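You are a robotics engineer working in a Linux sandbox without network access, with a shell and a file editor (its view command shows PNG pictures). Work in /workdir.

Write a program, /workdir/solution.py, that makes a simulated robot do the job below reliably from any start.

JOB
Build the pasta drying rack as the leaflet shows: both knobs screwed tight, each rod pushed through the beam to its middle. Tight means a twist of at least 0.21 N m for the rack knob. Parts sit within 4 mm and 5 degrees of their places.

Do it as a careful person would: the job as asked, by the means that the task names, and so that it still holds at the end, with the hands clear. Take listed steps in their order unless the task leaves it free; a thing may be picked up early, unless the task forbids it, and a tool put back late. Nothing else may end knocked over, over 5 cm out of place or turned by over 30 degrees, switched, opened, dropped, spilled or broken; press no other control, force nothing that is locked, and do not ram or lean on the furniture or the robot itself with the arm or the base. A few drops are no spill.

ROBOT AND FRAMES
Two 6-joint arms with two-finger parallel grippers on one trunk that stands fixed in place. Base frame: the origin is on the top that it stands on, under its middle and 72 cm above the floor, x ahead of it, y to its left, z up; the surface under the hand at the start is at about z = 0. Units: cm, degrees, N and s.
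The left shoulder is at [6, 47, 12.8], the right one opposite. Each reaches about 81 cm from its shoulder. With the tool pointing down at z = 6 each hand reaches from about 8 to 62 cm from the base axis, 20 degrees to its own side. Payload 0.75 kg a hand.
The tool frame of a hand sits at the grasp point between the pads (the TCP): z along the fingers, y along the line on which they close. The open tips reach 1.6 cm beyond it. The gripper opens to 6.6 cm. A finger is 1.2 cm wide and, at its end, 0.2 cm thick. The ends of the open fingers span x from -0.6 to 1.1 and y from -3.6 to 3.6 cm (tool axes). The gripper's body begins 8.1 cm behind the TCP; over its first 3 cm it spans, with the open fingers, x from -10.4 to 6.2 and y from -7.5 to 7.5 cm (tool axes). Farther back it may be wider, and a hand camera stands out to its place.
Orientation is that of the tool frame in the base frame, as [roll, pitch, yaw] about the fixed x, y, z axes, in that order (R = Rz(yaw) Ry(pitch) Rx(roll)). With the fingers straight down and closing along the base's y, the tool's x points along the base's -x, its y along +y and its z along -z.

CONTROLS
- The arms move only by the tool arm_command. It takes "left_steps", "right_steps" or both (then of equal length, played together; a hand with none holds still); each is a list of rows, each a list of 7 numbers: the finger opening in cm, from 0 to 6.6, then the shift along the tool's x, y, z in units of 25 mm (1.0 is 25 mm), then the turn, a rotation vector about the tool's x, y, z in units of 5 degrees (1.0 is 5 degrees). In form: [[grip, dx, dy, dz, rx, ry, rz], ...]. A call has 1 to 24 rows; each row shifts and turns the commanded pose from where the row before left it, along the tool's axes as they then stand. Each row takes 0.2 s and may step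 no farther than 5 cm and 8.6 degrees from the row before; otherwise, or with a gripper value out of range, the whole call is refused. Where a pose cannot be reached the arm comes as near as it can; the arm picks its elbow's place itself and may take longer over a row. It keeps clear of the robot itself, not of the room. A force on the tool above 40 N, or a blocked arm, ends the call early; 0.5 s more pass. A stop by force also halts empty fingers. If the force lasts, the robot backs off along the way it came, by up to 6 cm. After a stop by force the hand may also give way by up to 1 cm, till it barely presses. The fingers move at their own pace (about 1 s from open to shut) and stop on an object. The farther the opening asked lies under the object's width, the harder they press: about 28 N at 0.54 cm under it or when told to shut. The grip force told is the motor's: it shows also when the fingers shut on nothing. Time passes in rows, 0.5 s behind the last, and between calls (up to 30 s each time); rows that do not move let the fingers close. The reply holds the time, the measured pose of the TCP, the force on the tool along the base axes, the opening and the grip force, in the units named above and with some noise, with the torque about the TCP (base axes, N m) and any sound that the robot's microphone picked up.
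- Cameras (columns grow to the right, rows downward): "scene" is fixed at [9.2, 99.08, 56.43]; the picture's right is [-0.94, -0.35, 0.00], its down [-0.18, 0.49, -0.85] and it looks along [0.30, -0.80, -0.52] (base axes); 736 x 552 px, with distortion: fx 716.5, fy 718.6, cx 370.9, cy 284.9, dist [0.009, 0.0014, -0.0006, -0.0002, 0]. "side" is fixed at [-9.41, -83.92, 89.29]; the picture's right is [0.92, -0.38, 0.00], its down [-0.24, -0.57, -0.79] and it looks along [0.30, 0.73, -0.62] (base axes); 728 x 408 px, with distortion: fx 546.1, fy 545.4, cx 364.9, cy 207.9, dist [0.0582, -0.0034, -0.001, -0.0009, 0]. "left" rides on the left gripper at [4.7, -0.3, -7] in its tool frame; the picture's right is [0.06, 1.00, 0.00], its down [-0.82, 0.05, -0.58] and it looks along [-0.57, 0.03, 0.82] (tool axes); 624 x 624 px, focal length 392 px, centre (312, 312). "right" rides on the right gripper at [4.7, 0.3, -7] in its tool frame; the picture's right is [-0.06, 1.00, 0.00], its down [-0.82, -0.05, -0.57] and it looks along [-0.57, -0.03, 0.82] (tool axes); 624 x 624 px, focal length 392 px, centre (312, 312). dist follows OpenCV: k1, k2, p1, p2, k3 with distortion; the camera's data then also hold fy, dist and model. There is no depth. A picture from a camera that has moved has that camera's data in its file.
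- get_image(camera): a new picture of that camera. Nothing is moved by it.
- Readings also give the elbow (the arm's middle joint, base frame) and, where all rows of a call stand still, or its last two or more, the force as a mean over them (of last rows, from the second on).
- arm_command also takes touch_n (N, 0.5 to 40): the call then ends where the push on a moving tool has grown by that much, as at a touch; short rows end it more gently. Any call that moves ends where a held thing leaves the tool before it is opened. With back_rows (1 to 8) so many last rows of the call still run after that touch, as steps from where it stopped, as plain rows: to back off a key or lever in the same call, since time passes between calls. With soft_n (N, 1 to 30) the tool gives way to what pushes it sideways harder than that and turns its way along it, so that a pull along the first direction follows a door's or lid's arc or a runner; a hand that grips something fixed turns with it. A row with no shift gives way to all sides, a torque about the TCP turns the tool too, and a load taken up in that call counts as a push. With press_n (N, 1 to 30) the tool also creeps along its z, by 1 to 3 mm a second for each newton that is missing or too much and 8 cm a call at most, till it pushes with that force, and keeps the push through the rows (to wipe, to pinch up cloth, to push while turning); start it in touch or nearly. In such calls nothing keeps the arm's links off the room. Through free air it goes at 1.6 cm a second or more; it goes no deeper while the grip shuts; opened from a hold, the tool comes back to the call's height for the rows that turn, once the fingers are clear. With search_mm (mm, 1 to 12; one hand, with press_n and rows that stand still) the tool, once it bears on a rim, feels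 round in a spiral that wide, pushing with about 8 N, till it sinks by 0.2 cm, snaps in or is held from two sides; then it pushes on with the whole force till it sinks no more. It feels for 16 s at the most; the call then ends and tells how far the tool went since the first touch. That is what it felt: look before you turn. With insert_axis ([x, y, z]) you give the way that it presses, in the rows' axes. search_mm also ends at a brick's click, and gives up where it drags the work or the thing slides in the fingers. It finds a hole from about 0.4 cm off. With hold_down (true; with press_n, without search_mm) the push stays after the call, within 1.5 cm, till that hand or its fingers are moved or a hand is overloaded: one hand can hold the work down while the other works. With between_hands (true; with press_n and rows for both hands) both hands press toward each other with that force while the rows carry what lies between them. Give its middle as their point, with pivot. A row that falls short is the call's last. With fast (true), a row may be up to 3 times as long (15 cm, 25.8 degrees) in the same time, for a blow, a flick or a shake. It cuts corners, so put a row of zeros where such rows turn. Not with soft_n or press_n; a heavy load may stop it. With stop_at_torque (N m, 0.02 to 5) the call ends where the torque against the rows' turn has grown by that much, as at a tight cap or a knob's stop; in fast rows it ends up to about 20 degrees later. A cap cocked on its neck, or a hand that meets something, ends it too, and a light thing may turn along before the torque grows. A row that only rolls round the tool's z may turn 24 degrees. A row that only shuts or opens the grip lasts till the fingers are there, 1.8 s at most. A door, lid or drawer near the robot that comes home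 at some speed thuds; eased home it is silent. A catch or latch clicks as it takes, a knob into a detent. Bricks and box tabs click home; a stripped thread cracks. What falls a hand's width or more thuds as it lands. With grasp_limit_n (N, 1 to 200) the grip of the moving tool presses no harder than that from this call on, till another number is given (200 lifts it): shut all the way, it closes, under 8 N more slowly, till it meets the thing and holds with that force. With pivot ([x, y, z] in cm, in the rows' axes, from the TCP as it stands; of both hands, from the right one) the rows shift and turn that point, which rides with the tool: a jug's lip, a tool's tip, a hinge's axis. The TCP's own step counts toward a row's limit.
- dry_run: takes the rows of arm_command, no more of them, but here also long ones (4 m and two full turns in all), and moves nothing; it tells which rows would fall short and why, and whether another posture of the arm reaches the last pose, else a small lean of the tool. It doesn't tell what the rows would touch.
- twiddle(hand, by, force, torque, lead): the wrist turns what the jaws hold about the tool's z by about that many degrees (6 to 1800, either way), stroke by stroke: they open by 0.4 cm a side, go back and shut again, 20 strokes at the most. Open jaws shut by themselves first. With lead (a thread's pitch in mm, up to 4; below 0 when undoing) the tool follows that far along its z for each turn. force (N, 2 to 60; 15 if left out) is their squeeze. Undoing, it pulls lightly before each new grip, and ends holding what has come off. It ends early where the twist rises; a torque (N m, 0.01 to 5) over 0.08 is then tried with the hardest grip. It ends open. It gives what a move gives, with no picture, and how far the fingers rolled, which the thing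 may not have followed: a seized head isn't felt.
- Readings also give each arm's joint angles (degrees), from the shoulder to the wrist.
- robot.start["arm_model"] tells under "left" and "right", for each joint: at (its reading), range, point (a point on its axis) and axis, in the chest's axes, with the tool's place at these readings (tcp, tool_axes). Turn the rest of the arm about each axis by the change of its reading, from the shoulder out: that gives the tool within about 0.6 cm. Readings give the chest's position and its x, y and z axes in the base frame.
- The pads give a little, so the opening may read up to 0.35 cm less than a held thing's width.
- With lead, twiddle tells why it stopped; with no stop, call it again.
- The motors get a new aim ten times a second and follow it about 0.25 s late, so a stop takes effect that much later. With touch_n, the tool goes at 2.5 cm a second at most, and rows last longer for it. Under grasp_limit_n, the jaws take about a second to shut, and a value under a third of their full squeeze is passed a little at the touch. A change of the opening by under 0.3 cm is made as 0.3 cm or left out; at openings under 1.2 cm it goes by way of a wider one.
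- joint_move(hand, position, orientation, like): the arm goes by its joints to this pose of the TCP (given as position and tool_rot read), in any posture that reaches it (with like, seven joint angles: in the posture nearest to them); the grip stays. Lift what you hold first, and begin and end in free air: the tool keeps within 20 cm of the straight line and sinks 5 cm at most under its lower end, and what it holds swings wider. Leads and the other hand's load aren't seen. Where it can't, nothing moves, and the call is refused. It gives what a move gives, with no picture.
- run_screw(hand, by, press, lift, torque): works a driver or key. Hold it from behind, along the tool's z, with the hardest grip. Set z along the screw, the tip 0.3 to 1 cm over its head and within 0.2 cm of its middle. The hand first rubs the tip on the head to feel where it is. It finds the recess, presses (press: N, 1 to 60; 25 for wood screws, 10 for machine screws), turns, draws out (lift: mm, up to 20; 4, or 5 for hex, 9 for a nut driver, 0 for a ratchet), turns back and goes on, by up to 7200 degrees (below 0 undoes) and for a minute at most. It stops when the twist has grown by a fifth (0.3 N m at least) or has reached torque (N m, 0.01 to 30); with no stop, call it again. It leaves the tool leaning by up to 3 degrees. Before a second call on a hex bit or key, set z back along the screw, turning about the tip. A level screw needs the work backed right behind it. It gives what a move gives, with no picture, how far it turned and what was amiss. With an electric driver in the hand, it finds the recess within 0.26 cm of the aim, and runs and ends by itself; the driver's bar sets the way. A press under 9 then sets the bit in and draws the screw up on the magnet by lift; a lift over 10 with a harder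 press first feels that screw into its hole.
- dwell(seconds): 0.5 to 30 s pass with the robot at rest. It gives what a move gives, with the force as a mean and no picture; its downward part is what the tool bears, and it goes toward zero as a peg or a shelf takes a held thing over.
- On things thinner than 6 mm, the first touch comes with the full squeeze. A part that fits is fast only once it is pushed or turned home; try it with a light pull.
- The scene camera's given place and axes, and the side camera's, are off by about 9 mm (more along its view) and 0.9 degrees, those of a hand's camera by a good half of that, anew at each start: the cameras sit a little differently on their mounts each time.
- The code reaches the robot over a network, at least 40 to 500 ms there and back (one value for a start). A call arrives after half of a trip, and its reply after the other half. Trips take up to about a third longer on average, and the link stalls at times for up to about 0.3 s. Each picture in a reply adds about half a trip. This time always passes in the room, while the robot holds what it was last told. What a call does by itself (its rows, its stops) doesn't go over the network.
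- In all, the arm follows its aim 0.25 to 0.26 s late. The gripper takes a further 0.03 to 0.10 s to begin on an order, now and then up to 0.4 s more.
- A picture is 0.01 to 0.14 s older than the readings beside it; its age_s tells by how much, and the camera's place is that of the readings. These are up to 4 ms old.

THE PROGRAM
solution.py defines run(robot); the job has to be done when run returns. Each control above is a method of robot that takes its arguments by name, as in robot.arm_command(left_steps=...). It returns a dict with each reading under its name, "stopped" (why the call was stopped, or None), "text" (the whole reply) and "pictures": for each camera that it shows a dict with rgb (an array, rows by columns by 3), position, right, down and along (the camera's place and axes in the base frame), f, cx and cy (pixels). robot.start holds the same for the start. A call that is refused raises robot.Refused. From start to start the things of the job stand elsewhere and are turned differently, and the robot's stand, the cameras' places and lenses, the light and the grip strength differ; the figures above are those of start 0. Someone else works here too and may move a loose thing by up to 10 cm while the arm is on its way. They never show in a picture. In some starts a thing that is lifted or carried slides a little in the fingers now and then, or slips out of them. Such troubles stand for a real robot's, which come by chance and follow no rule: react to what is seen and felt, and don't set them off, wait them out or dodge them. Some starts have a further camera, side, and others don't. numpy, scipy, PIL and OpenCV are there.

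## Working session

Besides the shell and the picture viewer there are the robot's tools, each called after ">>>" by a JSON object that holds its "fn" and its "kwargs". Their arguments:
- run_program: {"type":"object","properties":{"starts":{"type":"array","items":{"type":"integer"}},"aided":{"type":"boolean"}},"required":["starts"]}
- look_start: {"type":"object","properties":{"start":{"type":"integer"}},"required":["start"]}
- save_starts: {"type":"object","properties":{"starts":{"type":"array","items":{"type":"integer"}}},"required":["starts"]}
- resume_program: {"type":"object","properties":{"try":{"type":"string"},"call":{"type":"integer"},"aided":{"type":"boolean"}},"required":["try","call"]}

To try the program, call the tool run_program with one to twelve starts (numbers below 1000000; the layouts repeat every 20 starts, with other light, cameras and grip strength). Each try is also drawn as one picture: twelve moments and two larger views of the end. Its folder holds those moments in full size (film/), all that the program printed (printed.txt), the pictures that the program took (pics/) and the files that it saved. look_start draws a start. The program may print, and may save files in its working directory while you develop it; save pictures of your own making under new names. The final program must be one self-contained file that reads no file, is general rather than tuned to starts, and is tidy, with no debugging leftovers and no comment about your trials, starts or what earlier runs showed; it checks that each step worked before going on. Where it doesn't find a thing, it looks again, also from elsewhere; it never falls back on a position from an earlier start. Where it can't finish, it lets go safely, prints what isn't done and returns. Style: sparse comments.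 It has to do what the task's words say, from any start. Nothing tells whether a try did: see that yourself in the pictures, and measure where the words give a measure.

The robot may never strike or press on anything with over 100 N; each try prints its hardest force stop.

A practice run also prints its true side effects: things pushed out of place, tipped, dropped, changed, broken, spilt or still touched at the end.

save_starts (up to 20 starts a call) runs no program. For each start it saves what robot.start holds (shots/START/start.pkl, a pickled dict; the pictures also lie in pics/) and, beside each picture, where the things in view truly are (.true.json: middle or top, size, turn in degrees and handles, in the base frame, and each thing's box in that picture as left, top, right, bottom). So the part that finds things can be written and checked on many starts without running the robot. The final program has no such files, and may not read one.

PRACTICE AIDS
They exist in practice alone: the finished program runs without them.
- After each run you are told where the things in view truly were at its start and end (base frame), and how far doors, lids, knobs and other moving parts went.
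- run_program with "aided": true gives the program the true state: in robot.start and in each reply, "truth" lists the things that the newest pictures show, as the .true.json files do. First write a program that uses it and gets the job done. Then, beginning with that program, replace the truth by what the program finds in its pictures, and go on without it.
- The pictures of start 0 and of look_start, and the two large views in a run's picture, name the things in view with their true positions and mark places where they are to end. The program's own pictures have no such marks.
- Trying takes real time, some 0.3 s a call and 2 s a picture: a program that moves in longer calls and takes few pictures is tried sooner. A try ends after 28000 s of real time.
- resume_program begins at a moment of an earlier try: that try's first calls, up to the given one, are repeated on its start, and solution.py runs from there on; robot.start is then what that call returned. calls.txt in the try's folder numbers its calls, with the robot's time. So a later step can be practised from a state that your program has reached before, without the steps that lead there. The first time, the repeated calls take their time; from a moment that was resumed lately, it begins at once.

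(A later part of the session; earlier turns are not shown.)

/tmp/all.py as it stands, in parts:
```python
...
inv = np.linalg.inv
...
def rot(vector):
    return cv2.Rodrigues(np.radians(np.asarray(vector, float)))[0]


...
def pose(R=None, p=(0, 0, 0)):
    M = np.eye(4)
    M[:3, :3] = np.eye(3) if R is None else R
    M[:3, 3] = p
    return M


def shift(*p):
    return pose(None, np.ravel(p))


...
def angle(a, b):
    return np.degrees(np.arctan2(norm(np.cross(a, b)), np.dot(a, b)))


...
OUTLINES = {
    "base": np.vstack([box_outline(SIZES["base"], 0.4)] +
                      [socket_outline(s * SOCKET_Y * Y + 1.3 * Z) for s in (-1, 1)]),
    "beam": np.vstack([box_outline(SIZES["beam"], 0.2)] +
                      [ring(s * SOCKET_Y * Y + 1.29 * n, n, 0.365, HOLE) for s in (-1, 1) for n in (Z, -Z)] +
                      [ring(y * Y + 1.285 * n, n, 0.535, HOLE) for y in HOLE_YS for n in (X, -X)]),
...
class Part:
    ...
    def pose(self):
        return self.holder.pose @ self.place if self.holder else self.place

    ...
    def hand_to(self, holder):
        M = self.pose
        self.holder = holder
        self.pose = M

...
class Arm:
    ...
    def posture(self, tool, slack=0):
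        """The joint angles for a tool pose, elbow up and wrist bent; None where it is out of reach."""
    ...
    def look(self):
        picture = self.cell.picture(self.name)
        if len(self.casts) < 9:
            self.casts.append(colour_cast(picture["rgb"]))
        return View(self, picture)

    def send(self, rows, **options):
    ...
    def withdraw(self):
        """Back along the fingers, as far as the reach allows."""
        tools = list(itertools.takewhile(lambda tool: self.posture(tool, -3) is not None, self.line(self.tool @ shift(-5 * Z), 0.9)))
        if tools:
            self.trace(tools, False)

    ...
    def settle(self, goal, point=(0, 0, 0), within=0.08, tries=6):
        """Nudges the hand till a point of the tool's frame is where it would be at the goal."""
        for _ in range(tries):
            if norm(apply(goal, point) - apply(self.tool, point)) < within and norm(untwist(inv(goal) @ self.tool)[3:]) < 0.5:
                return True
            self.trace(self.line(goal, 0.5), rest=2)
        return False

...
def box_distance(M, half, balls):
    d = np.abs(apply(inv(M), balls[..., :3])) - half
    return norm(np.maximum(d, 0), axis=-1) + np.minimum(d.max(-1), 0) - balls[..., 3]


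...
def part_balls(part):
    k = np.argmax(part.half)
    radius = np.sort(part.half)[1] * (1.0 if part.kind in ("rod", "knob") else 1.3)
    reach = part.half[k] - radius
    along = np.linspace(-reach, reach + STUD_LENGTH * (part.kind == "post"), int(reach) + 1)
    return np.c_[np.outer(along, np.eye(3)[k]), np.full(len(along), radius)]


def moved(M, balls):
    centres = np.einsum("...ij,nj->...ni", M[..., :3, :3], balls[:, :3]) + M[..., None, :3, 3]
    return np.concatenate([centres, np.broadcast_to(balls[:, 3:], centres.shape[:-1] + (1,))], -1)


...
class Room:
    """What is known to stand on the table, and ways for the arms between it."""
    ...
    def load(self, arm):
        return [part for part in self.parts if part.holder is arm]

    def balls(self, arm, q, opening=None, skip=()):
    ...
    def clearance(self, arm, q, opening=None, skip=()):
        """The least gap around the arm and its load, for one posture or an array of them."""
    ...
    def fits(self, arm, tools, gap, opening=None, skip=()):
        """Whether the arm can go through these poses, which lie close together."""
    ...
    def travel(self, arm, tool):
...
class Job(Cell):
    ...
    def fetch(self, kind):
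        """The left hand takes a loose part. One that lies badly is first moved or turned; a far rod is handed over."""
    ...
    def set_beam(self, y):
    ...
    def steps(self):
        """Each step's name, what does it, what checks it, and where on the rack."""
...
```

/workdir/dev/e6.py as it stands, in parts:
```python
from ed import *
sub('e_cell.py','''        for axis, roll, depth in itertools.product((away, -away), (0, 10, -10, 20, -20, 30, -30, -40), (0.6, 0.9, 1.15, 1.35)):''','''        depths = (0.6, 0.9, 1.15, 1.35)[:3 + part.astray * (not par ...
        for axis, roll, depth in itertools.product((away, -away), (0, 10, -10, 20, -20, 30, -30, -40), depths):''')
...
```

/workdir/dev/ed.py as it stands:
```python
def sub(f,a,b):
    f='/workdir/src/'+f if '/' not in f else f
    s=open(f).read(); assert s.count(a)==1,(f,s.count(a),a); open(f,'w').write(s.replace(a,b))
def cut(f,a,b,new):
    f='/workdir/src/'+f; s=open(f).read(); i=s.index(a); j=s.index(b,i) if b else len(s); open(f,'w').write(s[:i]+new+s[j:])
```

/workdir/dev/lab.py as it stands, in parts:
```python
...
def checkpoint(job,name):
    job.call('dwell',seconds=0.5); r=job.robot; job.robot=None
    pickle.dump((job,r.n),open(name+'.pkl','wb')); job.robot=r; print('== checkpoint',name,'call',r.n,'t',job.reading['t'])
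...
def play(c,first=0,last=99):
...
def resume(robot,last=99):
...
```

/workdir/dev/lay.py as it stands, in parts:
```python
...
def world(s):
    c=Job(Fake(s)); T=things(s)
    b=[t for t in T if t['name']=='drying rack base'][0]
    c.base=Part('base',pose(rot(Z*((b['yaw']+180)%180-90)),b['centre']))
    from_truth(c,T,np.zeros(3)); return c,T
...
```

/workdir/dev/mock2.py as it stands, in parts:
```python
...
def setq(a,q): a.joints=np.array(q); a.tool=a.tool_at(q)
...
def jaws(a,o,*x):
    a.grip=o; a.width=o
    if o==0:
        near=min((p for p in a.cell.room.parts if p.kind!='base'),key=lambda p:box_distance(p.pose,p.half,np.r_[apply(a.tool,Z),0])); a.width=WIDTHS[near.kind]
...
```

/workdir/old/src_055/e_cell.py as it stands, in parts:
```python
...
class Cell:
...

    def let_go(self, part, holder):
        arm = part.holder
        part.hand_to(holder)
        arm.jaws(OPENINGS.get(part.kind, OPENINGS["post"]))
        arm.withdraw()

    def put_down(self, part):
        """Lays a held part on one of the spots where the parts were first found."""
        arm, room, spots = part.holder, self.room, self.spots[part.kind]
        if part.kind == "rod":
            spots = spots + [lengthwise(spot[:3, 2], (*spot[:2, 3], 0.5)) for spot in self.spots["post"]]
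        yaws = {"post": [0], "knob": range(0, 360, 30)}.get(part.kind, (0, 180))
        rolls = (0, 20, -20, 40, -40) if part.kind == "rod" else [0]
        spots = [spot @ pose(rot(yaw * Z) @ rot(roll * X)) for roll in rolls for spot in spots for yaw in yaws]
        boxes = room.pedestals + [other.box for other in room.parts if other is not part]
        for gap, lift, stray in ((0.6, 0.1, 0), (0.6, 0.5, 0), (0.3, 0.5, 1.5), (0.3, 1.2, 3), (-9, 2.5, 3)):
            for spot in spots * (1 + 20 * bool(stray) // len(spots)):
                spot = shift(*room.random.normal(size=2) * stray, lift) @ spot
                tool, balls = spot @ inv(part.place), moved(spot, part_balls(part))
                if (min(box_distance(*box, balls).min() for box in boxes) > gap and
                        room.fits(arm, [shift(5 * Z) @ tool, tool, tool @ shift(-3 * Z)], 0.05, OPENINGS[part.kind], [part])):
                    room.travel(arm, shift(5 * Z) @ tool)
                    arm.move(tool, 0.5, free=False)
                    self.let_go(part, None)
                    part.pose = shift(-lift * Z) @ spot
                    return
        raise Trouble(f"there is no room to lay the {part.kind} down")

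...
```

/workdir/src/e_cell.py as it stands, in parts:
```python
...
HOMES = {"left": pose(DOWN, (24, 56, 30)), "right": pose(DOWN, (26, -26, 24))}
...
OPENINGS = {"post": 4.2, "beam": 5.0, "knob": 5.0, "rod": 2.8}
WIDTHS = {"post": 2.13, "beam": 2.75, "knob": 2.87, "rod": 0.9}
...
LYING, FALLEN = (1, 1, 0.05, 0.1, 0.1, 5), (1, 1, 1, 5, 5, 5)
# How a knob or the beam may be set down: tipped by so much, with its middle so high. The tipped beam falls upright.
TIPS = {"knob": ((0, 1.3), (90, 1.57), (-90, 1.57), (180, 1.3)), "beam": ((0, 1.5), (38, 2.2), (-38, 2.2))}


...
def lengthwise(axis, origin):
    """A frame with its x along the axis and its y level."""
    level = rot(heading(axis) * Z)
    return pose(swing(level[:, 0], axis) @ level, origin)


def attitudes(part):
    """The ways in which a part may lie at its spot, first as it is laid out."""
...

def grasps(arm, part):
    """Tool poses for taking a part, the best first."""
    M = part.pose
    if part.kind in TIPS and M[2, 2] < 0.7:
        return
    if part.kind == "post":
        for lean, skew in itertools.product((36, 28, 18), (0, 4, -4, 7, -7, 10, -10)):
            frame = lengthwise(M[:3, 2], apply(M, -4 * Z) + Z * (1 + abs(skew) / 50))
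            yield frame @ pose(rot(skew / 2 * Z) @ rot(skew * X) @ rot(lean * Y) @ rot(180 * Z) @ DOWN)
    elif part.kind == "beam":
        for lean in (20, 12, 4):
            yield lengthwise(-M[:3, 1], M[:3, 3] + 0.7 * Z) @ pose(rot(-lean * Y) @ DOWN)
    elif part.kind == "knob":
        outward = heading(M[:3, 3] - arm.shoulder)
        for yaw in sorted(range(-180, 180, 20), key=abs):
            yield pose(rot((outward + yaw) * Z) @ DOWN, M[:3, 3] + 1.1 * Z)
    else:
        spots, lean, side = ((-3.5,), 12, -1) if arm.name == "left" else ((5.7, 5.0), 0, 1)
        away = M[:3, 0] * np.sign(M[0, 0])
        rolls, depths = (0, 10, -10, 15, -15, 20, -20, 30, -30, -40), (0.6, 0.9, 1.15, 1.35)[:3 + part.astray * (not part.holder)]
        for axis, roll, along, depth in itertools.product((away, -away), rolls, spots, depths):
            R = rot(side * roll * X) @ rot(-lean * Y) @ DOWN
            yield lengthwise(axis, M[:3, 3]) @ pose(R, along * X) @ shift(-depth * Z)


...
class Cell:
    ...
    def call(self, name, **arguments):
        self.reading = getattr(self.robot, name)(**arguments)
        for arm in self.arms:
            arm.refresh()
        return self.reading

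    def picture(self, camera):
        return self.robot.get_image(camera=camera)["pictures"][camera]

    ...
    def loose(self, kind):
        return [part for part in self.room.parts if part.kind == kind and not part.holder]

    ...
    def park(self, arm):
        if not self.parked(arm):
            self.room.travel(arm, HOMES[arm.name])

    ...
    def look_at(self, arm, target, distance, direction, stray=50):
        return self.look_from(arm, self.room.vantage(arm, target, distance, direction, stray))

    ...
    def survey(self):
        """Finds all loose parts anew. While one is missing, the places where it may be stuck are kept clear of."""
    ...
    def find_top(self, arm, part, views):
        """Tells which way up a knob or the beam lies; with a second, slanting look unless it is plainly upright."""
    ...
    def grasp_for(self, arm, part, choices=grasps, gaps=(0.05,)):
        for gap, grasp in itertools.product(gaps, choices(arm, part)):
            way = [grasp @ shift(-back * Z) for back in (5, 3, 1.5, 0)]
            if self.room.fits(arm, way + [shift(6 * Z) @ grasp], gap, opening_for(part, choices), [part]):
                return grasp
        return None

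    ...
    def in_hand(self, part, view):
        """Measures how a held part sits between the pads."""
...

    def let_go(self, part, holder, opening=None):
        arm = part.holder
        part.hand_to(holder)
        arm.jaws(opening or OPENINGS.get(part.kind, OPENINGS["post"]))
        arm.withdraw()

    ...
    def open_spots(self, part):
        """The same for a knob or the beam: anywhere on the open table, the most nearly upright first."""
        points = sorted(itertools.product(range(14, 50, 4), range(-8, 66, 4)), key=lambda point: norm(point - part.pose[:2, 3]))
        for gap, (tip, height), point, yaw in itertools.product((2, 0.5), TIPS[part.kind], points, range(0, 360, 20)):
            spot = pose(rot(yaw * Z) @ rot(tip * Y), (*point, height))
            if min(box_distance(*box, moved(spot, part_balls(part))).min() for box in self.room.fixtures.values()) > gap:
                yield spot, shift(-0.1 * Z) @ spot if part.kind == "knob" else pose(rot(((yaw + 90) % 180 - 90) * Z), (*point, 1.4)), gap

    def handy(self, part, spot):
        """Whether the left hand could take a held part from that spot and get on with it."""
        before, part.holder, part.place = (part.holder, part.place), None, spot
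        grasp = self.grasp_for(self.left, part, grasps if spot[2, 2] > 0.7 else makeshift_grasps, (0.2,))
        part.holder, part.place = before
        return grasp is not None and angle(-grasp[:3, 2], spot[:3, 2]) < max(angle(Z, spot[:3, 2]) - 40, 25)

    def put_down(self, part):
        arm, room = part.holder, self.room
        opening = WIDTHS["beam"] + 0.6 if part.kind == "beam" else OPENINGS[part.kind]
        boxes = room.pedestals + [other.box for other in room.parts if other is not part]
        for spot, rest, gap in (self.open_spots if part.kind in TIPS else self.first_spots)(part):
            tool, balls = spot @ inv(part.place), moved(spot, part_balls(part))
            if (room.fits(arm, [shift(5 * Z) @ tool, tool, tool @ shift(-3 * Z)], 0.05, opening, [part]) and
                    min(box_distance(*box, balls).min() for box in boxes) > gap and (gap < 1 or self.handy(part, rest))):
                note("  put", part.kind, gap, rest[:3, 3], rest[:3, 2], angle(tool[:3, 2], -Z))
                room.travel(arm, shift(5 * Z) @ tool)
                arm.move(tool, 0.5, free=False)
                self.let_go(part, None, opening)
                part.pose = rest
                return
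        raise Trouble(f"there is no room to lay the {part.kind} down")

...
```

```bash
cd /workdir; python - <<'EOF'
import sys; sys.path.insert(0,'dev')
from ed import *
sub('e_cell.py','''# How a knob or the beam may be set down: tipped by so much, with its middle so high. The tipped beam falls upright.
TIPS = {"knob": ((0, 1.3), (90, 1.57), (-90, 1.57), (180, 1.3)), "beam": ((0, 1.5), (38, 2.2), (-38, 2.2))}
''','''# How a knob or the beam can lie: tipped by so much, with its middle so high.
TIPS = {"knob": ((0, 1.2), (90, 1.47), (-90, 1.47), (180, 1.2)), "beam": ((0, 1.4), (90, 1.4))}
''')
sub('e_cell.py','''    if part.kind in TIPS and M[2, 2] < 0.7:
        return
''','''    if tumbled(part):
        return
''')
sub('e_cell.py','''def grasps(arm, part):
''','''def tumbled(part):
    return part.kind == "knob" and part.pose[2, 2] < 0.7


def grasps(arm, part):
''')
sub('e_cell.py','''lengthwise(-M[:3, 1], M[:3, 3] + 0.7 * Z)''','''lengthwise(-M[:3, 1] * np.sign(M[1, 1]), M[:3, 3] + 0.7 * Z)''')
sub('e_cell.py','''yield spot, shift(-0.1 * Z) @ spot if part.kind == "knob" else pose(rot(((yaw + 90) % 180 - 90) * Z), (*point, 1.4)), gap''','''yield shift(0.1 * Z) @ spot, spot, gap''')
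sub('e_cell.py','''        grasp = self.grasp_for(self.left, part, grasps if spot[2, 2] > 0.7 else makeshift_grasps, (0.2,))
        part.holder, part.place = before
        return grasp is not None and angle(-grasp[:3, 2], spot[:3, 2]) < max(angle(Z, spot[:3, 2]) - 40, 25)
''','''        ready = not tumbled(part)
        grasp = self.grasp_for(self.left, part, grasps if ready else makeshift_grasps, (0.2,))
        part.holder, part.place = before
        return grasp is not None and (ready or angle(-grasp[:3, 2], spot[:3, 2]) < angle(Z, spot[:3, 2]) - 40)
''')
sub('e_cell.py','''        opening = WIDTHS["beam"] + 0.6 if part.kind == "beam" else OPENINGS[part.kind]
''','')
sub('e_cell.py','''0.05, opening, [part]) and''','''0.05, OPENINGS[part.kind], [part]) and''')
sub('e_cell.py','''self.let_go(part, None, opening)''','''self.let_go(part, None)''')
sub('e_cell.py','''def let_go(self, part, holder, opening=None):''','''def let_go(self, part, holder):''')
sub('e_cell.py','''arm.jaws(opening or OPENINGS.get(''','''arm.jaws(OPENINGS.get(''')
EOF
cat > dev/mock4.py <<'EOF'
import sys
src=open('/workdir/dev/mock2.py').read().split('import copy')[0]; exec(src)
for s in map(int,sys.argv[1:]):
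    c,T=world(s); C=c; c.log=[]; c.obs=[]; c.minslack=99; rng=np.random.default_rng(s)
    for a in c.arms: setq(a,a.posture(HOMES[a.name]))
    for name,step,check,*w in list(c.steps())[1:5]: step(*w)
    p=c.loose('beam')[0]; p.place=attitudes(p)[1]; c.log=[]; c.minslack=99
    mv=Arm.move
    def move(a,g,*x,**k):
        r=mv(a,g,*x,**k); c.q=a.joints if a.grip==0 else getattr(c,'q',0); return r
    Arm.move=move
    try: c.set_beam(0)
    except Trouble as e: c.log.append(f'FAIL {e}')
    Arm.move=mv
    print(s,c.base.pose[:2,3].round(),'slack %.0f'%c.minslack,np.round(c.q),*c.log,flush=True)
EOF
(python dev/mock4.py 0 2 4 6 8 10 12 14 16 18 > /tmp/a.txt 2>&1 &  python dev/mock4.py 1 3 5 7 9 11 13 15 17 19 > /tmp/b.txt 2>&1; wait); cat /tmp/a.txt /tmp/b.txt
```

```text
0 [34. 29.] slack -1 [-62. -26. 154. 118.  58. -46.]
2 [34. 27.] slack -2 [-52. -28. 155. 139.  45. -58.]
4 [36. 28.] slack -2 [-45. -28. 155. 146.  42. -64.]
6 [34. 28.] slack -3 [-57. -27. 154. 128.  51. -51.]
8 [34. 29.] slack -2 [-58. -27. 154. 122.  55. -48.]
10 [30. 25.] slack 2 [-77. -23. 152. 110.  67. -42.]
12 [30. 25.] slack -0 [-72. -26. 153. 116.  61. -44.]
14 [36. 29.] slack -3 [-49. -28. 155. 135.  47. -56.]
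16 [35. 29.] slack -2 [-52. -28. 155. 131.  49. -53.]
18 [35. 31.] slack -1 [-56. -26. 154. 120.  57. -46.]
1 [36. 35.] slack -2 [-35. -36. 159. 144.  39. -61.]
3 [36. 29.] slack -2 [-43. -28. 155. 149.  41. -65.]
5 [32. 25.] slack -3 [-61. -27. 154. 129.  51. -51.]
7 [32. 27.] slack 1 [-71. -24. 152. 111.  65. -43.]
9 [32. 26.] slack -2 [-66. -27. 154. 120.  56. -47.]
11 [31. 25.] slack 0 [-71. -25. 153. 115.  62. -44.]
13 [32. 24.] slack -2 [-60. -27. 154. 133.  48. -54.]
15 [31. 27.] slack 3 [-73. -23. 152. 109.  68. -42.]
17 [33. 28.] slack -3 [-60. -27. 155. 124.  53. -49.]
19 [30. 25.] slack 2 [-77. -24. 152. 110.  67. -42.]
```

```bash
cd /workdir; python - <<'EOF'
import sys; sys.path.insert(0,'dev')
from ed import *
sub('e_cell.py','''        for lean in (20, 12, 4):
''','''        # A beam that lies on its side is later held level, with the arm folded up if the hand leans.
        for lean in (20, 12, 4) if M[2, 2] > 0.7 else (-4, 4, 12):
''')
EOF
(python dev/mock4.py 0 2 4 6 8 10 12 14 16 18 > /tmp/a.txt 2>&1 &  python dev/mock4.py 1 3 5 7 9 11 13 15 17 19 > /tmp/b.txt 2>&1; wait); cat /tmp/a.txt /tmp/b.txt
cat > solution.py <<'EOF'
import sys,time; sys.path.insert(0,'/workdir/dev')
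from lab import *
import lab
def run(robot):
    c,k=resume(robot)
    c.room.pedestals=Room(c.arms).pedestals
    for p in c.room.parts: p.outline=OUTLINES[p.kind]
    arm,room=c.left,c.room
    beam=c.fetch('beam'); c.in_hand(beam,arm.look())
    spot=pose(rot(180*Z)@rot(54*Y),(23.5,32,2.15)); tool=spot@inv(beam.place)
    print(room.clearance(arm,arm.posture(tool),3.3,[beam]))
    room.travel(arm,shift(5*Z)@tool); arm.move(tool,0.5,free=False); arm.settle(tool); beam.hand_to(None)
    arm.jaws(3.6); c.picture('scene')
    arm.move(shift(-1.5,0,0.3)@arm.tool,0.3,free=False); c.picture('scene')
    arm.move(shift(-2.5,0,1)@arm.tool,0.3,free=False); c.picture('scene')
    arm.withdraw(); c.park(arm); c.picture('scene')
    beam.pose=pose(rot(90*Y),(21.5,32,1.4))
    checkpoint(c,'c100')
    play(c,5,6)
EOF
```

```text
0 [34. 29.] slack 8 [-72. -10. 140.  95.  84. -40.]
2 [34. 27.] slack 3 [-66. -19. 148. 112.  65. -44.]
4 [36. 28.] slack 9 [-64. -15. 145. 107.  71. -43.]
6 [34. 28.] slack 9 [-70. -12. 142.  99.  79. -41.]
8 [34. 29.] slack 8 [-69. -11. 141.  97.  82. -40.]
10 [30. 25.] slack 8 [-83.  -7. 137.  90.  90. -40.]
12 [30. 25.] slack 7 [-81. -10. 139.  93.  86. -40.]
14 [36. 29.] slack 9 [-65. -13. 143. 102.  76. -42.]
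16 [35. 29.] slack 6 [-67. -13. 143. 101.  77. -41.]
18 [35. 31.] slack 8 [-65. -16. 145. 102.  76. -41.]
1 [36. 35.] slack -0 [-53. -27. 154. 113.  63. -43.]
3 [36. 29.] slack -1 [-52. -24. 152. 129.  51. -52.]
5 [32. 25.] slack 8 [-75. -12. 142. 100.  79. -41.]
7 [32. 27.] slack 6 [-77.  -8. 138.  91.  89. -40.]
9 [32. 26.] slack 4 [-75. -16. 146. 102.  76. -41.]
11 [31. 25.] slack 7 [-78. -14. 144.  99.  80. -41.]
13 [32. 24.] slack 5 [-76. -13. 143. 101.  77. -41.]
15 [31. 27.] slack 8 [-79.  -7. 137.  90.  91. -40.]
17 [33. 28.] slack 9 [-72. -12. 142.  98.  81. -41.]
19 [30. 25.] slack 7 [-83.  -8. 138.  90.  90. -40.]
```

>>> {"fn": "resume_program", "kwargs": {"try": "runs/052_start65", "call": 206}}

```text
start 65: the program crashed; ended at 481 s after 22 calls; force stops 0; side effects: dr beam is still touched; picture: runs/069_start65/film.png
truly, at the start (base frame, cm): drying rack base middle [31.9, 17.5, 1.3], turned -94.0 degrees; drilled beam middle [43.8, 16.1, 1.4], turned 84.0 degrees; rack post middle [43.7, 48.8, 1.1], turned -100.0 degrees; rack post middle [34.2, 37.5, 1.1], turned -90.0 degrees; drying rod middle [30.9, -5.4, 1.7], turned -93.0 degrees; drying rod middle [30.0, -9.3, 1.7], turned -93.0 degrees; drying rod middle [30.3, -13.4, 1.7], turned -93.0 degrees; drying rod middle [30.5, -17.4, 1.7], turned -93.0 degrees; drying rod middle [29.7, -21.3, 1.7], turned -93.0 degrees; drying rod middle [29.7, -25.3, 1.7], turned -93.0 degrees; drying rod middle [29.0, -29.3, 1.7], turned -93.0 degrees; rack knob middle [19.3, 8.9, 1.2], turned -29.0 degrees; rack knob middle [15.5, 21.3, 1.2], turned 102.0 degrees; rod rest middle [30.0, -17.4, 1.0], turned -93.0 degrees; press barrel middle [32.0, -39.5, 4.8], turned -90.0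 degrees; bronze pasta die middle [23.5, -39.0, 0.8], turned 0.0 degrees
truly, at the end (base frame, cm): drying rack base middle [32.3, 25.2, 1.3], turned -94.0 degrees; drilled beam middle [23.7, 31.7, 3.5], turned -90.0 degrees; rack post middle [31.4, 11.2, 13.5], turned 176.0 degrees; rack post middle [33.2, 39.1, 13.5], turned 176.0 degrees; drying rod middle [30.9, -5.4, 1.7], turned -93.0 degrees; drying rod middle [30.0, -9.3, 1.7], turned -93.0 degrees; drying rod middle [30.3, -13.4, 1.7], turned -93.0 degrees; drying rod middle [30.5, -17.4, 1.7], turned -93.0 degrees; drying rod middle [29.7, -21.3, 1.7], turned -93.0 degrees; drying rod middle [29.7, -25.3, 1.7], turned -93.0 degrees; drying rod middle [29.0, -29.3, 1.7], turned -93.0 degrees; rack knob middle [19.3, 8.9, 1.2], turned -29.0 degrees; rack knob middle [15.5, 21.3, 1.2], turned 102.0 degrees; press barrel middle [32.0, -39.5, 4.8], turned -90.0 degrees; rod rest middle [30.0, -17.4, 1.0], turned -93.0 degrees; bronze pasta die middle [23.5, -39.0, 0.8], turned 0.0 degrees
from /workdir/runs/052_start65/c4.pkl
f0   anchor left True [-0.2  -0.17  0.57 -1.02 -0.02 -0.35]
f0   top beam [168, 140] 0 1.0 [-0.   -0.    1.   43.89 16.39  1.39]
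f0   locate beam 1.0 156 [-0.  0. -0.  0.  0. -0.] 0.07
f0   locate beam 1.0 117 [ 0.02 -0.06  0.    0.01 -0.    0.07] 0.11
f0   grasp off [ 0.01  0.19 -0.05 -0.27  0.15  0.04] t 455.7
f0   in hand beam 0.9 82 [ 0.03 -0.34 -0.    0.07  0.   -0.02]
-0.11338685805955961
f0   stop left True 2.5 11 [-0.09 -0.02  1.38]
f0   stop left True 1.0 5 [-0.1   0.14  1.34]
f0   blocked 1.99 [-0.42 -1.05 -0.65 -0.16  0.08 -0.47]
Traceback (most recent call last):
  File "solution.py", line 12, in run
    room.travel(arm,shift(5*Z)@tool); arm.move(tool,0.5,free=False); arm.settle(tool); beam.hand_to(None)
                                                                     ~~~~~~~~~~^^^^^^
  File "/tmp/all.py", line 681, in settle
    self.trace(self.line(goal, 0.5), rest=2)
    ~~~~~~~~~~^^^^^^^^^^^^^^^^^^^^^^^^^^^^^^
  File "/tmp/all.py", line 653, in trace
    raise Trouble(f"something blocks the {self.name} hand")
lab.Trouble: something blocks the left hand
```

```bash
cd /workdir; cat > solution.py <<'EOF'
import sys,time; sys.path.insert(0,'/workdir/dev')
from lab import *
import lab
def run(robot):
    c,k=resume(robot)
    c.room.pedestals=Room(c.arms).pedestals
    for p in c.room.parts: p.outline=OUTLINES[p.kind]
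    arm,room=c.left,c.room
    beam=c.fetch('beam'); c.in_hand(beam,arm.look())
    boxes=room.pedestals+[o.box for o in room.parts if o is not beam]+list(room.fixtures.values())
    for point,yaw in itertools.product(sorted(itertools.product(range(30,50,2),range(10,60,3)),key=lambda p:abs(p[1]-45)),(180,170,190,160,200)):
        spot=pose(rot(yaw*Z)@rot(88*Y),(*point,10)); tool=spot@inv(beam.place)
        if min(box_distance(*b,moved(shift(-8.5*Z)@spot,part_balls(beam))).min() for b in boxes)>1.5 and room.fits(arm,[shift(5*Z)@tool,tool,tool@shift(-4*Z)],1,5,[beam]): break
    else: print('none'); return
    print(point,yaw)
    room.travel(arm,shift(5*Z)@tool); arm.move(tool,0.5,free=False); beam.hand_to(None)
    arm.jaws(4.5)
    arm.send([[4.5,0,0,-1.6,0,0,0]],fast=True)
    c.park(arm)
    checkpoint(c,'c100')
    play(c,5,6)
EOF
```

```text
(no output)
```

>>> {"fn": "resume_program", "kwargs": {"try": "runs/052_start65", "call": 206}}

```text
start 65: the program ran to its end; ended at 1665 s after 579 calls; force stops 0; side effects: dr beam on the floor; picture: runs/070_start65/film.png
truly, at the start (base frame, cm): drying rack base middle [31.9, 17.5, 1.3], turned -94.0 degrees; drilled beam middle [43.8, 16.1, 1.4], turned 84.0 degrees; rack post middle [43.7, 48.8, 1.1], turned -100.0 degrees; rack post middle [34.2, 37.5, 1.1], turned -90.0 degrees; drying rod middle [30.9, -5.4, 1.7], turned -93.0 degrees; drying rod middle [30.0, -9.3, 1.7], turned -93.0 degrees; drying rod middle [30.3, -13.4, 1.7], turned -93.0 degrees; drying rod middle [30.5, -17.4, 1.7], turned -93.0 degrees; drying rod middle [29.7, -21.3, 1.7], turned -93.0 degrees; drying rod middle [29.7, -25.3, 1.7], turned -93.0 degrees; drying rod middle [29.0, -29.3, 1.7],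 turned -93.0 degrees; rack knob middle [19.3, 8.9, 1.2], turned -29.0 degrees; rack knob middle [15.5, 21.3, 1.2], turned 102.0 degrees; rod rest middle [30.0, -17.4, 1.0], turned -93.0 degrees; press barrel middle [32.0, -39.5, 4.8], turned -90.0 degrees; bronze pasta die middle [23.5, -39.0, 0.8], turned 0.0 degrees
truly, at the end (base frame, cm): drying rack base middle [30.4, 26.9, 1.3], turned -87.0 degrees; drilled beam middle [3.7, 119.9, -70.6], turned 97.0 degrees; rack post middle [31.2, 12.9, 13.5], turned -177.0 degrees; rack post middle [29.6, 40.8, 13.5], turned -177.0 degrees; drying rod middle [30.9, -5.4, 1.7], turned -93.0 degrees; drying rod middle [30.0, -9.3, 1.7], turned -93.0 degrees; drying rod middle [30.3, -13.4, 1.7], turned -93.0 degrees; drying rod middle [30.5, -17.4, 1.7], turned -93.0 degrees; drying rod middle [29.7, -21.3, 1.7], turned -93.0 degrees; drying rod middle [29.7, -25.3, 1.7], turned -93.0 degrees; drying rod middle [29.0, -29.3, 1.7], turned -93.0 degrees; rack knob middle [19.3, 8.9, 1.2], turned -29.0 degrees; press barrel middle [32.0, -39.5, 4.8], turned -90.0 degrees; rod rest middle [30.0, -17.4, 1.0], turned -93.0 degrees; bronze pasta die middle [23.5, -39.0, 0.8], turned 0.0 degrees; pasta dough middle [42.0, -39.0, 3.5], turned 0.0 degrees
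```

```bash
cd /workdir; grep -v "found rod\|try " runs/070_start65/printed.txt | cut -c1-200 | head -30; sed -n 15,34p runs/070_start65/trace.txt | cut -c1-200
```

```text
from /workdir/runs/052_start65/c4.pkl
f0   anchor left True [-0.2  -0.17  0.57 -1.02 -0.02 -0.35]
f0   top beam [168, 140] 0 1.0 [-0.   -0.    1.   43.89 16.4   1.39]
f0   locate beam 1.0 156 [-0.  0. -0.  0.  0.  0.] 0.07
f0   locate beam 0.99 116 [ 0.01 -0.07 -0.    0.02  0.    0.02] 0.11
f0   grasp off [ 0.14  0.06  0.04  0.04  0.06 -0.18] t 454.8
f0   in hand beam 0.87 85 [ 0.02 -0.21  0.02 -0.02  0.05  0.17]
(48, 52) 160
== checkpoint c100 call 229 t 488.3
## the beam
f1   rack 0.12 28 [-0.55  0.32  0.   -0.   -0.    1.33]
the beam: the rack is not where it was
f1   anchor right True [ 0.05 -0.01  0.51  0.74  0.66 -0.07]
f2   base 0.89 [-2.07  1.53 -0.03  0.02  0.14  7.05]
f4   found knob 0.98 [15.53 21.49  1.18]
f4   found knob 0.91 [19.38  9.06  1.15]
f57   found beam 0.74 [43.12 57.96  2.59]
f87   found post 0.85 [17.49 57.28  5.42]
f88   rack 0.92 280 [ 0.06  0.05 -0.06  0.06  0.1   0.01]
f90   inspect beam 0 41 0.11 0.08 [-0.14  0.29  1.09  0.5   0.13 -0.4 ]
f91   rack 0.86 346 [ 0.02  0.04 -0.04  0.05  0.07  0.05]
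f92   inspect post -14.0 217 0.94 0.07 [ 0.06 -0.    0.02  0.01  0.11 -0.39]
f93   rack 0.99 325 [-0.1  -0.12 -0.07 -0.    0.02 -0.13]
f94   inspect post 14.0 217 0.95 0.06 [-0.01  0.    0.06  0.1   0.19 -0.06]
f98   top beam [93, 86] 0 0.74 [-0.03 -0.    1.   42.96 58.48  2.61]
f102   top beam [164, 149] 0 0.66 [ 0.   -0.01  1.   43.82 58.41  0.56]
f104   locate beam 0.66 229 [ 0.   -0.43 -0.    0.    0.    0.  ] 0.58
f108   top beam [37, 35] 0 0.44 [ 0.    0.    1.   44.25 58.4   0.56]
f112   top beam [158, 146] 0 0.64 [ 0.01 -0.    1.   44.49 58.4   0.37]
f114   locate beam 0.64 227 [-0.    0.17  0.   -0.   -0.    0.  ] 0.61
224 arm l 10 469.6 [47.49, 51.41, 10.17] [-11.9, 16.8, 0.0, 148.5, 167.1, 73.9, -80.7] F [-1.8, -0.1, 1.0] w 2.78 23.9 None
225 arm l 1 470.7 [47.5, 51.41, 10.16] [-11.9, 17.0, 0.0, 148.5, 167.1, 74.1, -80.8] F [-2.3, -1.1, 0.2] w 4.51 1.3 None
226 arm l 1 471.6 [43.88, 51.55, 9.73] [-14.5, 15.5, 0.0, 155.4, 164.9, 79.1, -81.6] F [1.9, 0.1, -5.8] w 4.51 1.1 None
227 arm l 24 481.5 [43.52, 44.04, 21.72] [-24.8, 6.8, 0.0, 138.5, 112.7, 90.3, -75.5] F [1.2, -1.5, -4.8] w 4.58 1.8 None
228 arm l 24 487.0 [24.17, 55.65, 30.19] [-25.5, -28.6, 0.0, 102.8, 0.0, 104.8, -19.0] F [0.2, 1.0, -0.5] w 4.48 0.1 None
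229 dwe l 0 488.3 [24.15, 55.68, 30.21] [-25.5, -28.6, 0.0, 102.8, -0.1, 104.8, -18.9] F [1.2, 0.5, 0.0] w 4.48 0.1 None
230 arm l 1 489.4 [24.14, 55.68, 30.22] [-25.3, -28.6, 0.0, 102.7, -0.3, 104.8, -18.8] F [1.4, 0.3, 0.4] w 6.58 0.1 [-0.   0.2 -0.2  0.  -0.1 -0.2]
231 arm l 21 494.4 [17.55, 17.46, 30.91] [89.4, -13.8, 0.0, 96.1, -34.3, 92.7, 14.4] F [-0.3, 3.0, -2.5] w 6.58 0.1 [-0.   0.2 -0.2  0.  -0.1 -0.2]
232 dwe l 0 495.6 [17.51, 17.42, 30.95] [89.6, -13.8, 0.0, 96.1, -34.5, 92.7, 14.4] F [-0.3, 3.0, -1.8] w 6.58 0.0 [ 0.4 -0.  -0.  -0.1 -0.3 -0.1]
234 arm l 24 501.6 [14.52, 10.87, 29.86] [95.5, -4.7, 0.0, 89.7, -36.7, 88.9, 144.9] F [-0.1, 4.0, -2.9] w 6.58 0.0 [ 0.4 -0.  -0.  -0.1 -0.3 -0.1]
235 arm l 2 502.8 [14.47, 10.73, 29.84] [95.7, -4.5, 0.0, 89.7, -37.0, 88.8, 149.5] F [0.4, 3.8, -1.9] w 6.58 0.1 [ 0.4 -0.  -0.  -0.1 -0.3 -0.1]
236 dwe l 0 504.0 [14.47, 10.7, 29.88] [95.7, -4.5, 0.0, 89.6, -37.0, 88.7, 149.5] F [0.1, 3.9, -1.4] w 6.58 0.0 [ 0.1  0.  -0.2  0.3 -0.  -0.1]
238 arm l 24 510.1 [30.08, 47.01, 30.67] [6.3, -23.5, 0.0, 98.6, -7.7, 100.7, 24.6] F [3.3, -0.4, 1.8] w 6.58 0.0 [ 0.1  0.  -0.2  0.3 -0.  -0.1]
239 arm l 8 512.4 [24.04, 55.55, 30.0] [-25.1, -28.4, 0.0, 103.0, -0.2, 105.3, -18.8] F [2.1, 1.3, 1.7] w 6.58 0.1 [ 0.1  0.  -0.2  0.3 -0.  -0.1]
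240 arm l 16 516.4 [40.47, 47.6, 34.54] [8.8, 3.3, 0.0, 64.8, -18.9, 115.3, -73.8] F [-3.9, 1.5, -3.3] w 6.58 0.1 [-0.3 -0.  -0.1  0.   0.1 -0.2]
241 dwe l 0 517.6 [40.48, 47.6, 34.56] [8.8, 3.3, 0.0, 64.7, -18.9, 115.3, -73.9] F [-4.5, 1.1, -4.1] w 6.58 0.1 [ 0.1  0.  -0.1 -0.  -0.   0.3]
243 arm l 9 520.5 [19.57, 47.48, 34.51] [24.7, -40.6, 0.0, 102.7, -19.7, 114.6, -100.5] F [1.6, 0.1, 2.4] w 6.58 0.2 [ 0.1  0.  -0.1 -0.  -0.   0.3]
244 dwe l 0 521.8 [19.55, 47.48, 34.47] [24.8, -40.7, 0.0, 102.8, -19.7, 114.7, -100.5] F [1.2, 0.1, 2.4] w 6.58 0.0 [-0.3  0.1  0.   0.2 -0.2 -0.2]
246 arm l 14 525.8 [17.72, 22.11, 34.53] [76.4, -17.8, 0.0, 87.5, -16.5, 102.9, -110.5] F [-1.9, 2.7, -3.4] w 6.58 0.0 [-0.3  0.1  0.   0.2 -0.2 -0.2]
247 dwe l 0 527.0 [17.73, 22.04, 34.56] [76.4, -17.7, 0.0, 87.4, -16.5, 102.8, -110.5] F [-0.7, 2.2, -2.0] w 6.58 0.1 [-0.1  0.1  0.1  0.1 -0.1  0. ]
```

View /workdir/runs/070_start65/film.png

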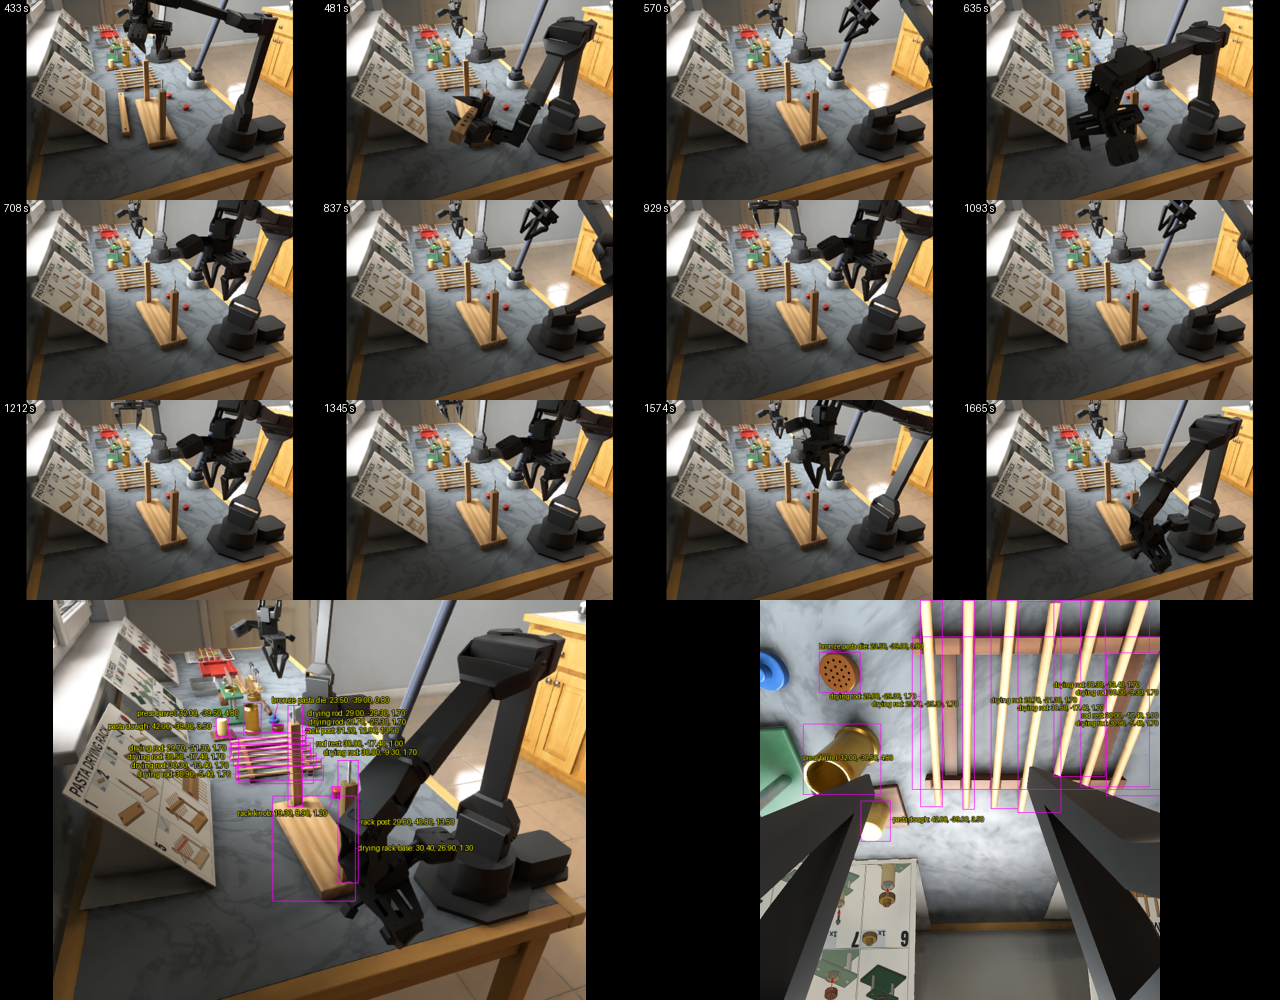

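```bash
cd /workdir; python - <<'EOF'
import sys; sys.path.insert(0,'dev')
from ed import *
sub('e_cell.py','''range(-8, 66, 4)), key''','''range(-8, 50, 4)), key''')
sub('e_cell.py','''            if min(box_distance(*box, moved(spot, part_balls(part))).min() for box in self.room.fixtures.values()) > gap:
''','''            balls = moved(spot, part_balls(part))
            if balls[:, 1].max() < 52 and min(box_distance(*box, balls).min() for box in self.room.fixtures.values()) > gap:
''')
EOF
python - <<'EOF'
import glob,json
import numpy as np
ys=[]
for f in glob.glob('/workdir/shots/*/pics/*scene.true.json'):
    T=json.load(open(f)); T=T if isinstance(T,list) else T.get('things',T)
    try: ys.append(max(t['centre'][1] for t in T if t['name'] in('rack post','rack knob')))
    except Exception as e: print(f,e); break
print(np.round(sorted(ys),0))
EOF
cat > solution.py <<'EOF'
import sys,time; sys.path.insert(0,'/workdir/dev')
from lab import *
import lab
def run(robot):
    c,k=resume(robot)
    c.room.pedestals=Room(c.arms).pedestals
    for p in c.room.parts: p.outline=OUTLINES[p.kind]
    arm,room=c.left,c.room
    for h,tip in ((9,58),(12,58),(7,62),(14,55)):
        beam=c.fetch('beam'); c.in_hand(beam,arm.look())
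        spot=pose(rot(180*Z)@rot(tip*Y),(21,29,h)); tool=spot@inv(beam.place)
        if arm.posture(tool,-3) is None: print('unreachable'); spot=pose(rot(180*Z)@rot(45*Y),(21,29,h)); tool=spot@inv(beam.place)
        room.travel(arm,shift(3*Z)@tool); arm.move(tool,0.5,free=False); beam.hand_to(None)
        arm.jaws(6.6); c.call('dwell',seconds=1); arm.withdraw(); c.park(arm)
        c.survey(); beam=c.loose('beam')[0]
        c.find_top(arm,beam,[c.look_at(arm,beam.spine,28,-Z)])
        if beam.pose[2,2]<.7: break
    else: return
    c.park(arm)
    checkpoint(c,'c100')
    play(c,5,6)
EOF
```

```text
[40. 40. 41. 42. 44. 44. 44. 44. 44. 48. 49. 49. 49. 49. 52. 53. 54. 55.
 62. 63.]
```

>>> {"fn": "resume_program", "kwargs": {"try": "runs/052_start65", "call": 206}}

```text
start 65: the program ran to its end; ended at 661 s after 113 calls; force stops 0; side effects: none; picture: runs/071_start65/film.png
truly, at the start (base frame, cm): drying rack base middle [31.9, 17.5, 1.3], turned -94.0 degrees; drilled beam middle [43.8, 16.1, 1.4], turned 84.0 degrees; rack post middle [43.7, 48.8, 1.1], turned -100.0 degrees; rack post middle [34.2, 37.5, 1.1], turned -90.0 degrees; drying rod middle [30.9, -5.4, 1.7], turned -93.0 degrees; drying rod middle [30.0, -9.3, 1.7], turned -93.0 degrees; drying rod middle [30.3, -13.4, 1.7], turned -93.0 degrees; drying rod middle [30.5, -17.4, 1.7], turned -93.0 degrees; drying rod middle [29.7, -21.3, 1.7], turned -93.0 degrees; drying rod middle [29.7, -25.3, 1.7], turned -93.0 degrees; drying rod middle [29.0, -29.3, 1.7], turned -93.0 degrees; rack knob middle [19.3, 8.9, 1.2], turned -29.0 degrees; rack knob middle [15.5, 21.3, 1.2], turned 102.0 degrees; rod rest middle [30.0, -17.4, 1.0], turned -93.0 degrees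; press barrel middle [32.0, -39.5, 4.8], turned -90.0 degrees; bronze pasta die middle [23.5, -39.0, 0.8], turned 0.0 degrees
truly, at the end (base frame, cm): drying rack base middle [32.3, 25.2, 1.3], turned -94.0 degrees; drilled beam middle [32.4, 25.1, 23.9], turned -94.0 degrees; rack post middle [31.4, 11.2, 13.5], turned 176.0 degrees; rack post middle [33.2, 39.1, 13.5], turned 176.0 degrees; drying rod middle [30.9, -5.4, 1.7], turned -93.0 degrees; drying rod middle [30.0, -9.3, 1.7], turned -93.0 degrees; drying rod middle [30.3, -13.4, 1.7], turned -93.0 degrees; drying rod middle [30.5, -17.4, 1.7], turned -93.0 degrees; drying rod middle [29.7, -21.3, 1.7], turned -93.0 degrees; drying rod middle [29.7, -25.3, 1.7], turned -93.0 degrees; drying rod middle [29.0, -29.3, 1.7], turned -93.0 degrees; rack knob middle [19.3, 8.9, 1.2], turned -29.0 degrees; rack knob middle [15.5, 21.3, 1.2], turned 102.0 degrees; press barrel middle [32.0, -39.5, 4.8], turned -90.0 degrees; rod rest middle [30.0, -17.4, 1.0], turned -93.0 degrees; bronze pasta die middle [23.5, -39.0, 0.8], turned 0.0 degrees
```

```bash
cd /workdir; grep -v "found rod\|try " runs/071_start65/printed.txt | cut -c1-200 | head -50
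```

```text
from /workdir/runs/052_start65/c4.pkl
f0   anchor left True [-0.21 -0.19  0.57 -0.96 -0.02 -0.36]
f0   top beam [168, 140] 0 1.0 [-0.   -0.    1.   43.89 16.36  1.39]
f0   locate beam 1.0 156 [-0.    0.   -0.01 -0.   -0.   -0.  ] 0.07
f0   locate beam 1.0 117 [ 0.02 -0.04  0.01  0.02  0.    0.05] 0.11
f0   grasp off [-0.1   0.   -0.01 -0.1   0.17 -0.1 ] t 457.5
f0   in hand beam 0.88 80 [ 0.02 -0.16  0.   -0.04 -0.03 -0.11]
f0   anchor right True [ 0.06 -0.01  0.5   0.74  0.66 -0.07]
f0   base 0.94 [-0.04 -0.04 -0.01  0.02  0.02  0.04]
f0   found knob 0.99 [19.39  9.05  1.14]
f0   found knob 0.98 [15.54 21.49  1.18]
f0   found beam 0.99 [22.47 28.73  1.4 ]
f0   top beam [178, 277] 0 1.0 [ 1.   -0.06 -0.   22.51 28.75  1.42]
f0   top beam [333, 500] 0 1.0 [ 1.   -0.06 -0.01 22.49 28.76  1.43]
== checkpoint c100 call 262 t 556.7
## the beam
f1   rack 0.96 253 [ 0.08  0.07 -0.05 -0.    0.06 -0.07]
f2   inspect post -14.0 212 0.91 0.07 [ 0.05 -0.04  0.05 -0.02  0.19 -0.13]
f3   rack 0.94 305 [-0.09 -0.05 -0.06 -0.01 -0.01  0.09]
f4   inspect post 14.0 218 0.96 0.06 [ 0.01 -0.    0.05  0.1   0.14 -0.46]
f6   top beam [194, 288] 0 0.99 [ 1.   -0.07  0.   22.49 28.76  1.44]
f8   top beam [349, 527] 0 0.99 [ 1.   -0.06 -0.01 22.49 28.76  1.44]
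f9   locate beam 0.99 529 [0. 0. 0. 0. 0. 0.] 0.03
f10   locate beam 1.0 170 [-0.01  0.01  0.03  0.03  0.   -0.  ] 0.04
f10   grasp off [ 0.06  0.   -0.02 -0.31 -0.03  0.07] t 603.8
f11   watch [ -0.18   0.02   0.58 -66.99 -72.69 -72.9 ] [32.32 25.44  1.24  0.02 -0.02 -3.68]
f12   watch [ -0.19   0.02   0.58 -66.93 -72.66 -72.92] [32.31 25.44  1.23  0.02 -0.03 -3.67]
f13   watch [ -0.18   0.02   0.57 -67.01 -72.57 -72.83] [32.51 25.37  1.19  0.07 -0.03 -3.79]
f13   beam off [-0.21 -0.16  2.77 -0.16 -0.18  0.09]
f14   rack 0.97 168 [-0.17  0.09 -0.04 -0.02  0.13  0.24]
f16   inspect beam 0 395 0.89 0.04 [ 0.09 -0.06  0.03 -0.01 -0.02  0.01]
== checkpoint c5 call 319 t 660.8
ALL DONE
real 89 cpu 10 t 660.8 


                                                                                                                                                                                                        
```

```bash
cd /workdir; (timeout 500 python dev/mock2.py knob 0 3 6 9 > /tmp/a.txt 2>&1 &  timeout 500 python dev/mock2.py beam 1 4 7 12 15 > /tmp/b.txt 2>&1; wait); cat /tmp/a.txt /tmp/b.txt | cut -c1-200
```

```text
0 [45. 25.  1.] [ 0.  0. -1.] 15s lm put(g2 46,32 z-1.0 l30) lm put(g2 22,24 z0.0 l45) lm put(g2 22,24 z1.0 l45) lg
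0 [30. 50.  1.] [-1.   0.3  0. ] 6s lm put(g2 30,48 z0.0 l15) lm put(g2 26,48 z1.0 l45) lg
0 [ 9. 35.  1.] [ 0.  0. -1.] 8s lm put(g2 14,24 z0.0 l45) lm put(g2 14,24 z1.0 l45) lg
0 [20. 12.  1.] [0. 1. 0.] 8s lm put(g2 18,12 z0.0 l29) lm put(g2 18,12 z1.0 l45) lg
3 [11. -2.  1.] [ 0.  0. -1.] 7s lm put(g2 18,4 z0.0 l45) lm put(g2 18,4 z1.0 l45) lg
3 [25. 16.  1.] [ 1. -0.  0.] 11s lm put(g2 26,16 z0.0 l0) lm put(g2 26,16 z1.0 l45) lg
3 [24. 19.  1.] [ 0.  0. -1.] 6s lm put(g2 22,20 z0.0 l45) lm put(g2 22,20 z1.0 l45) lg
3 [46.  1.  1.] [1.  0.3 0. ] 8s lm put(g2 22,4 z0.0 l45) lm put(g2 22,4 z1.0 l45) lg
6 [30.  6.  1.] [ 0.  0. -1.] 8s lm put(g2 22,12 z0.0 l45) lm put(g2 22,12 z1.0 l45) lg
6 [23. 54.  1.] [0.9 0.5 0. ] 0s lm put(g2 22,48 z1.0 l45) lg
6 [ 35. -11.   1.] [ 0.  0. -1.] 15s lm put(g2 38,-8 z-1.0 l30) lm put(g2 22,12 z0.0 l45) lm put(g2 22,12 z1.0 l45) lg
6 [47. 42.  1.] [ 0. -1.  0.] 4s lm put(g2 46,44 z0.0 l15) lm put(g2 46,44 z1.0 l44) lg
9 [43.  2.  1.] [ 0.  0. -1.] 9s lm put(g2 18,8 z0.0 l45) lm put(g2 18,8 z1.0 l45) lg
9 [39. 34.  1.] [-0.5  0.9  0. ] 0s FAIL there is no knob that can be taken
9 [45. 45.  1.] [ 0.  0. -1.] 3s lm put(g2 42,48 z0.0 l45) lm put(g2 42,48 z1.0 l45) lg
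9 [ 9. 13.  1.] [-0.5 -0.9  0. ] 6s lm put(g2 14,12 z0.0 l0) lm put(g2 14,12 z1.0 l44) lg
1 [22. 16.  1.] [ 0.9 -0.3  0. ] 0s lg
1 [22. 10.  1.] [ 0.9 -0.4  0. ] 1s lg
1 [48. 35.  1.] [1.  0.2 0. ] 0s lg
1 [16. 17.  1.] [1.  0.2 0. ] 0s lg
4 [21. 40.  1.] [ 1.  -0.2  0. ] 3s lm put(g2 26,36 z0.0 l20) lg
4 [44. 20.  1.] [ 1.  -0.2  0. ] 2s lm put(g2 46,20 z0.0 l0) lg
4 [26. 44.  1.] [1. 0. 0.] 1s lg
4 [45. 14.  1.] [ 1. -0.  0.] 0s lg
7 [45. 36.  1.] [1. 0. 0.] 0s lg
7 [42. 37.  1.] [1. 0. 0.] 0s lg
7 [43. 31.  1.] [1. 0. 0.] 0s lg
7 [44. 19.  1.] [1. 0. 0.] 0s lg
12 [41. 42.  1.] [0.9 0.3 0. ] 0s lg
12 [43. 26.  1.] [ 1.  -0.1  0. ] 0s lg
12 [45.  7.  1.] [ 1. -0.  0.] 2s lm put(g2 42,8 z0.0 l0) lg
12 [42. 24.  1.] [ 1. -0.  0.] 0s lg
15 [47. 36.  1.] [ 0.9 -0.5  0. ] 0s lg
15 [44. 21.  1.] [1.  0.1 0. ] 0s lg
15 [45. 24.  1.] [1.  0.2 0. ] 0s lg
15 [45.  9.  1.] [1.  0.3 0. ] 0s lg
```

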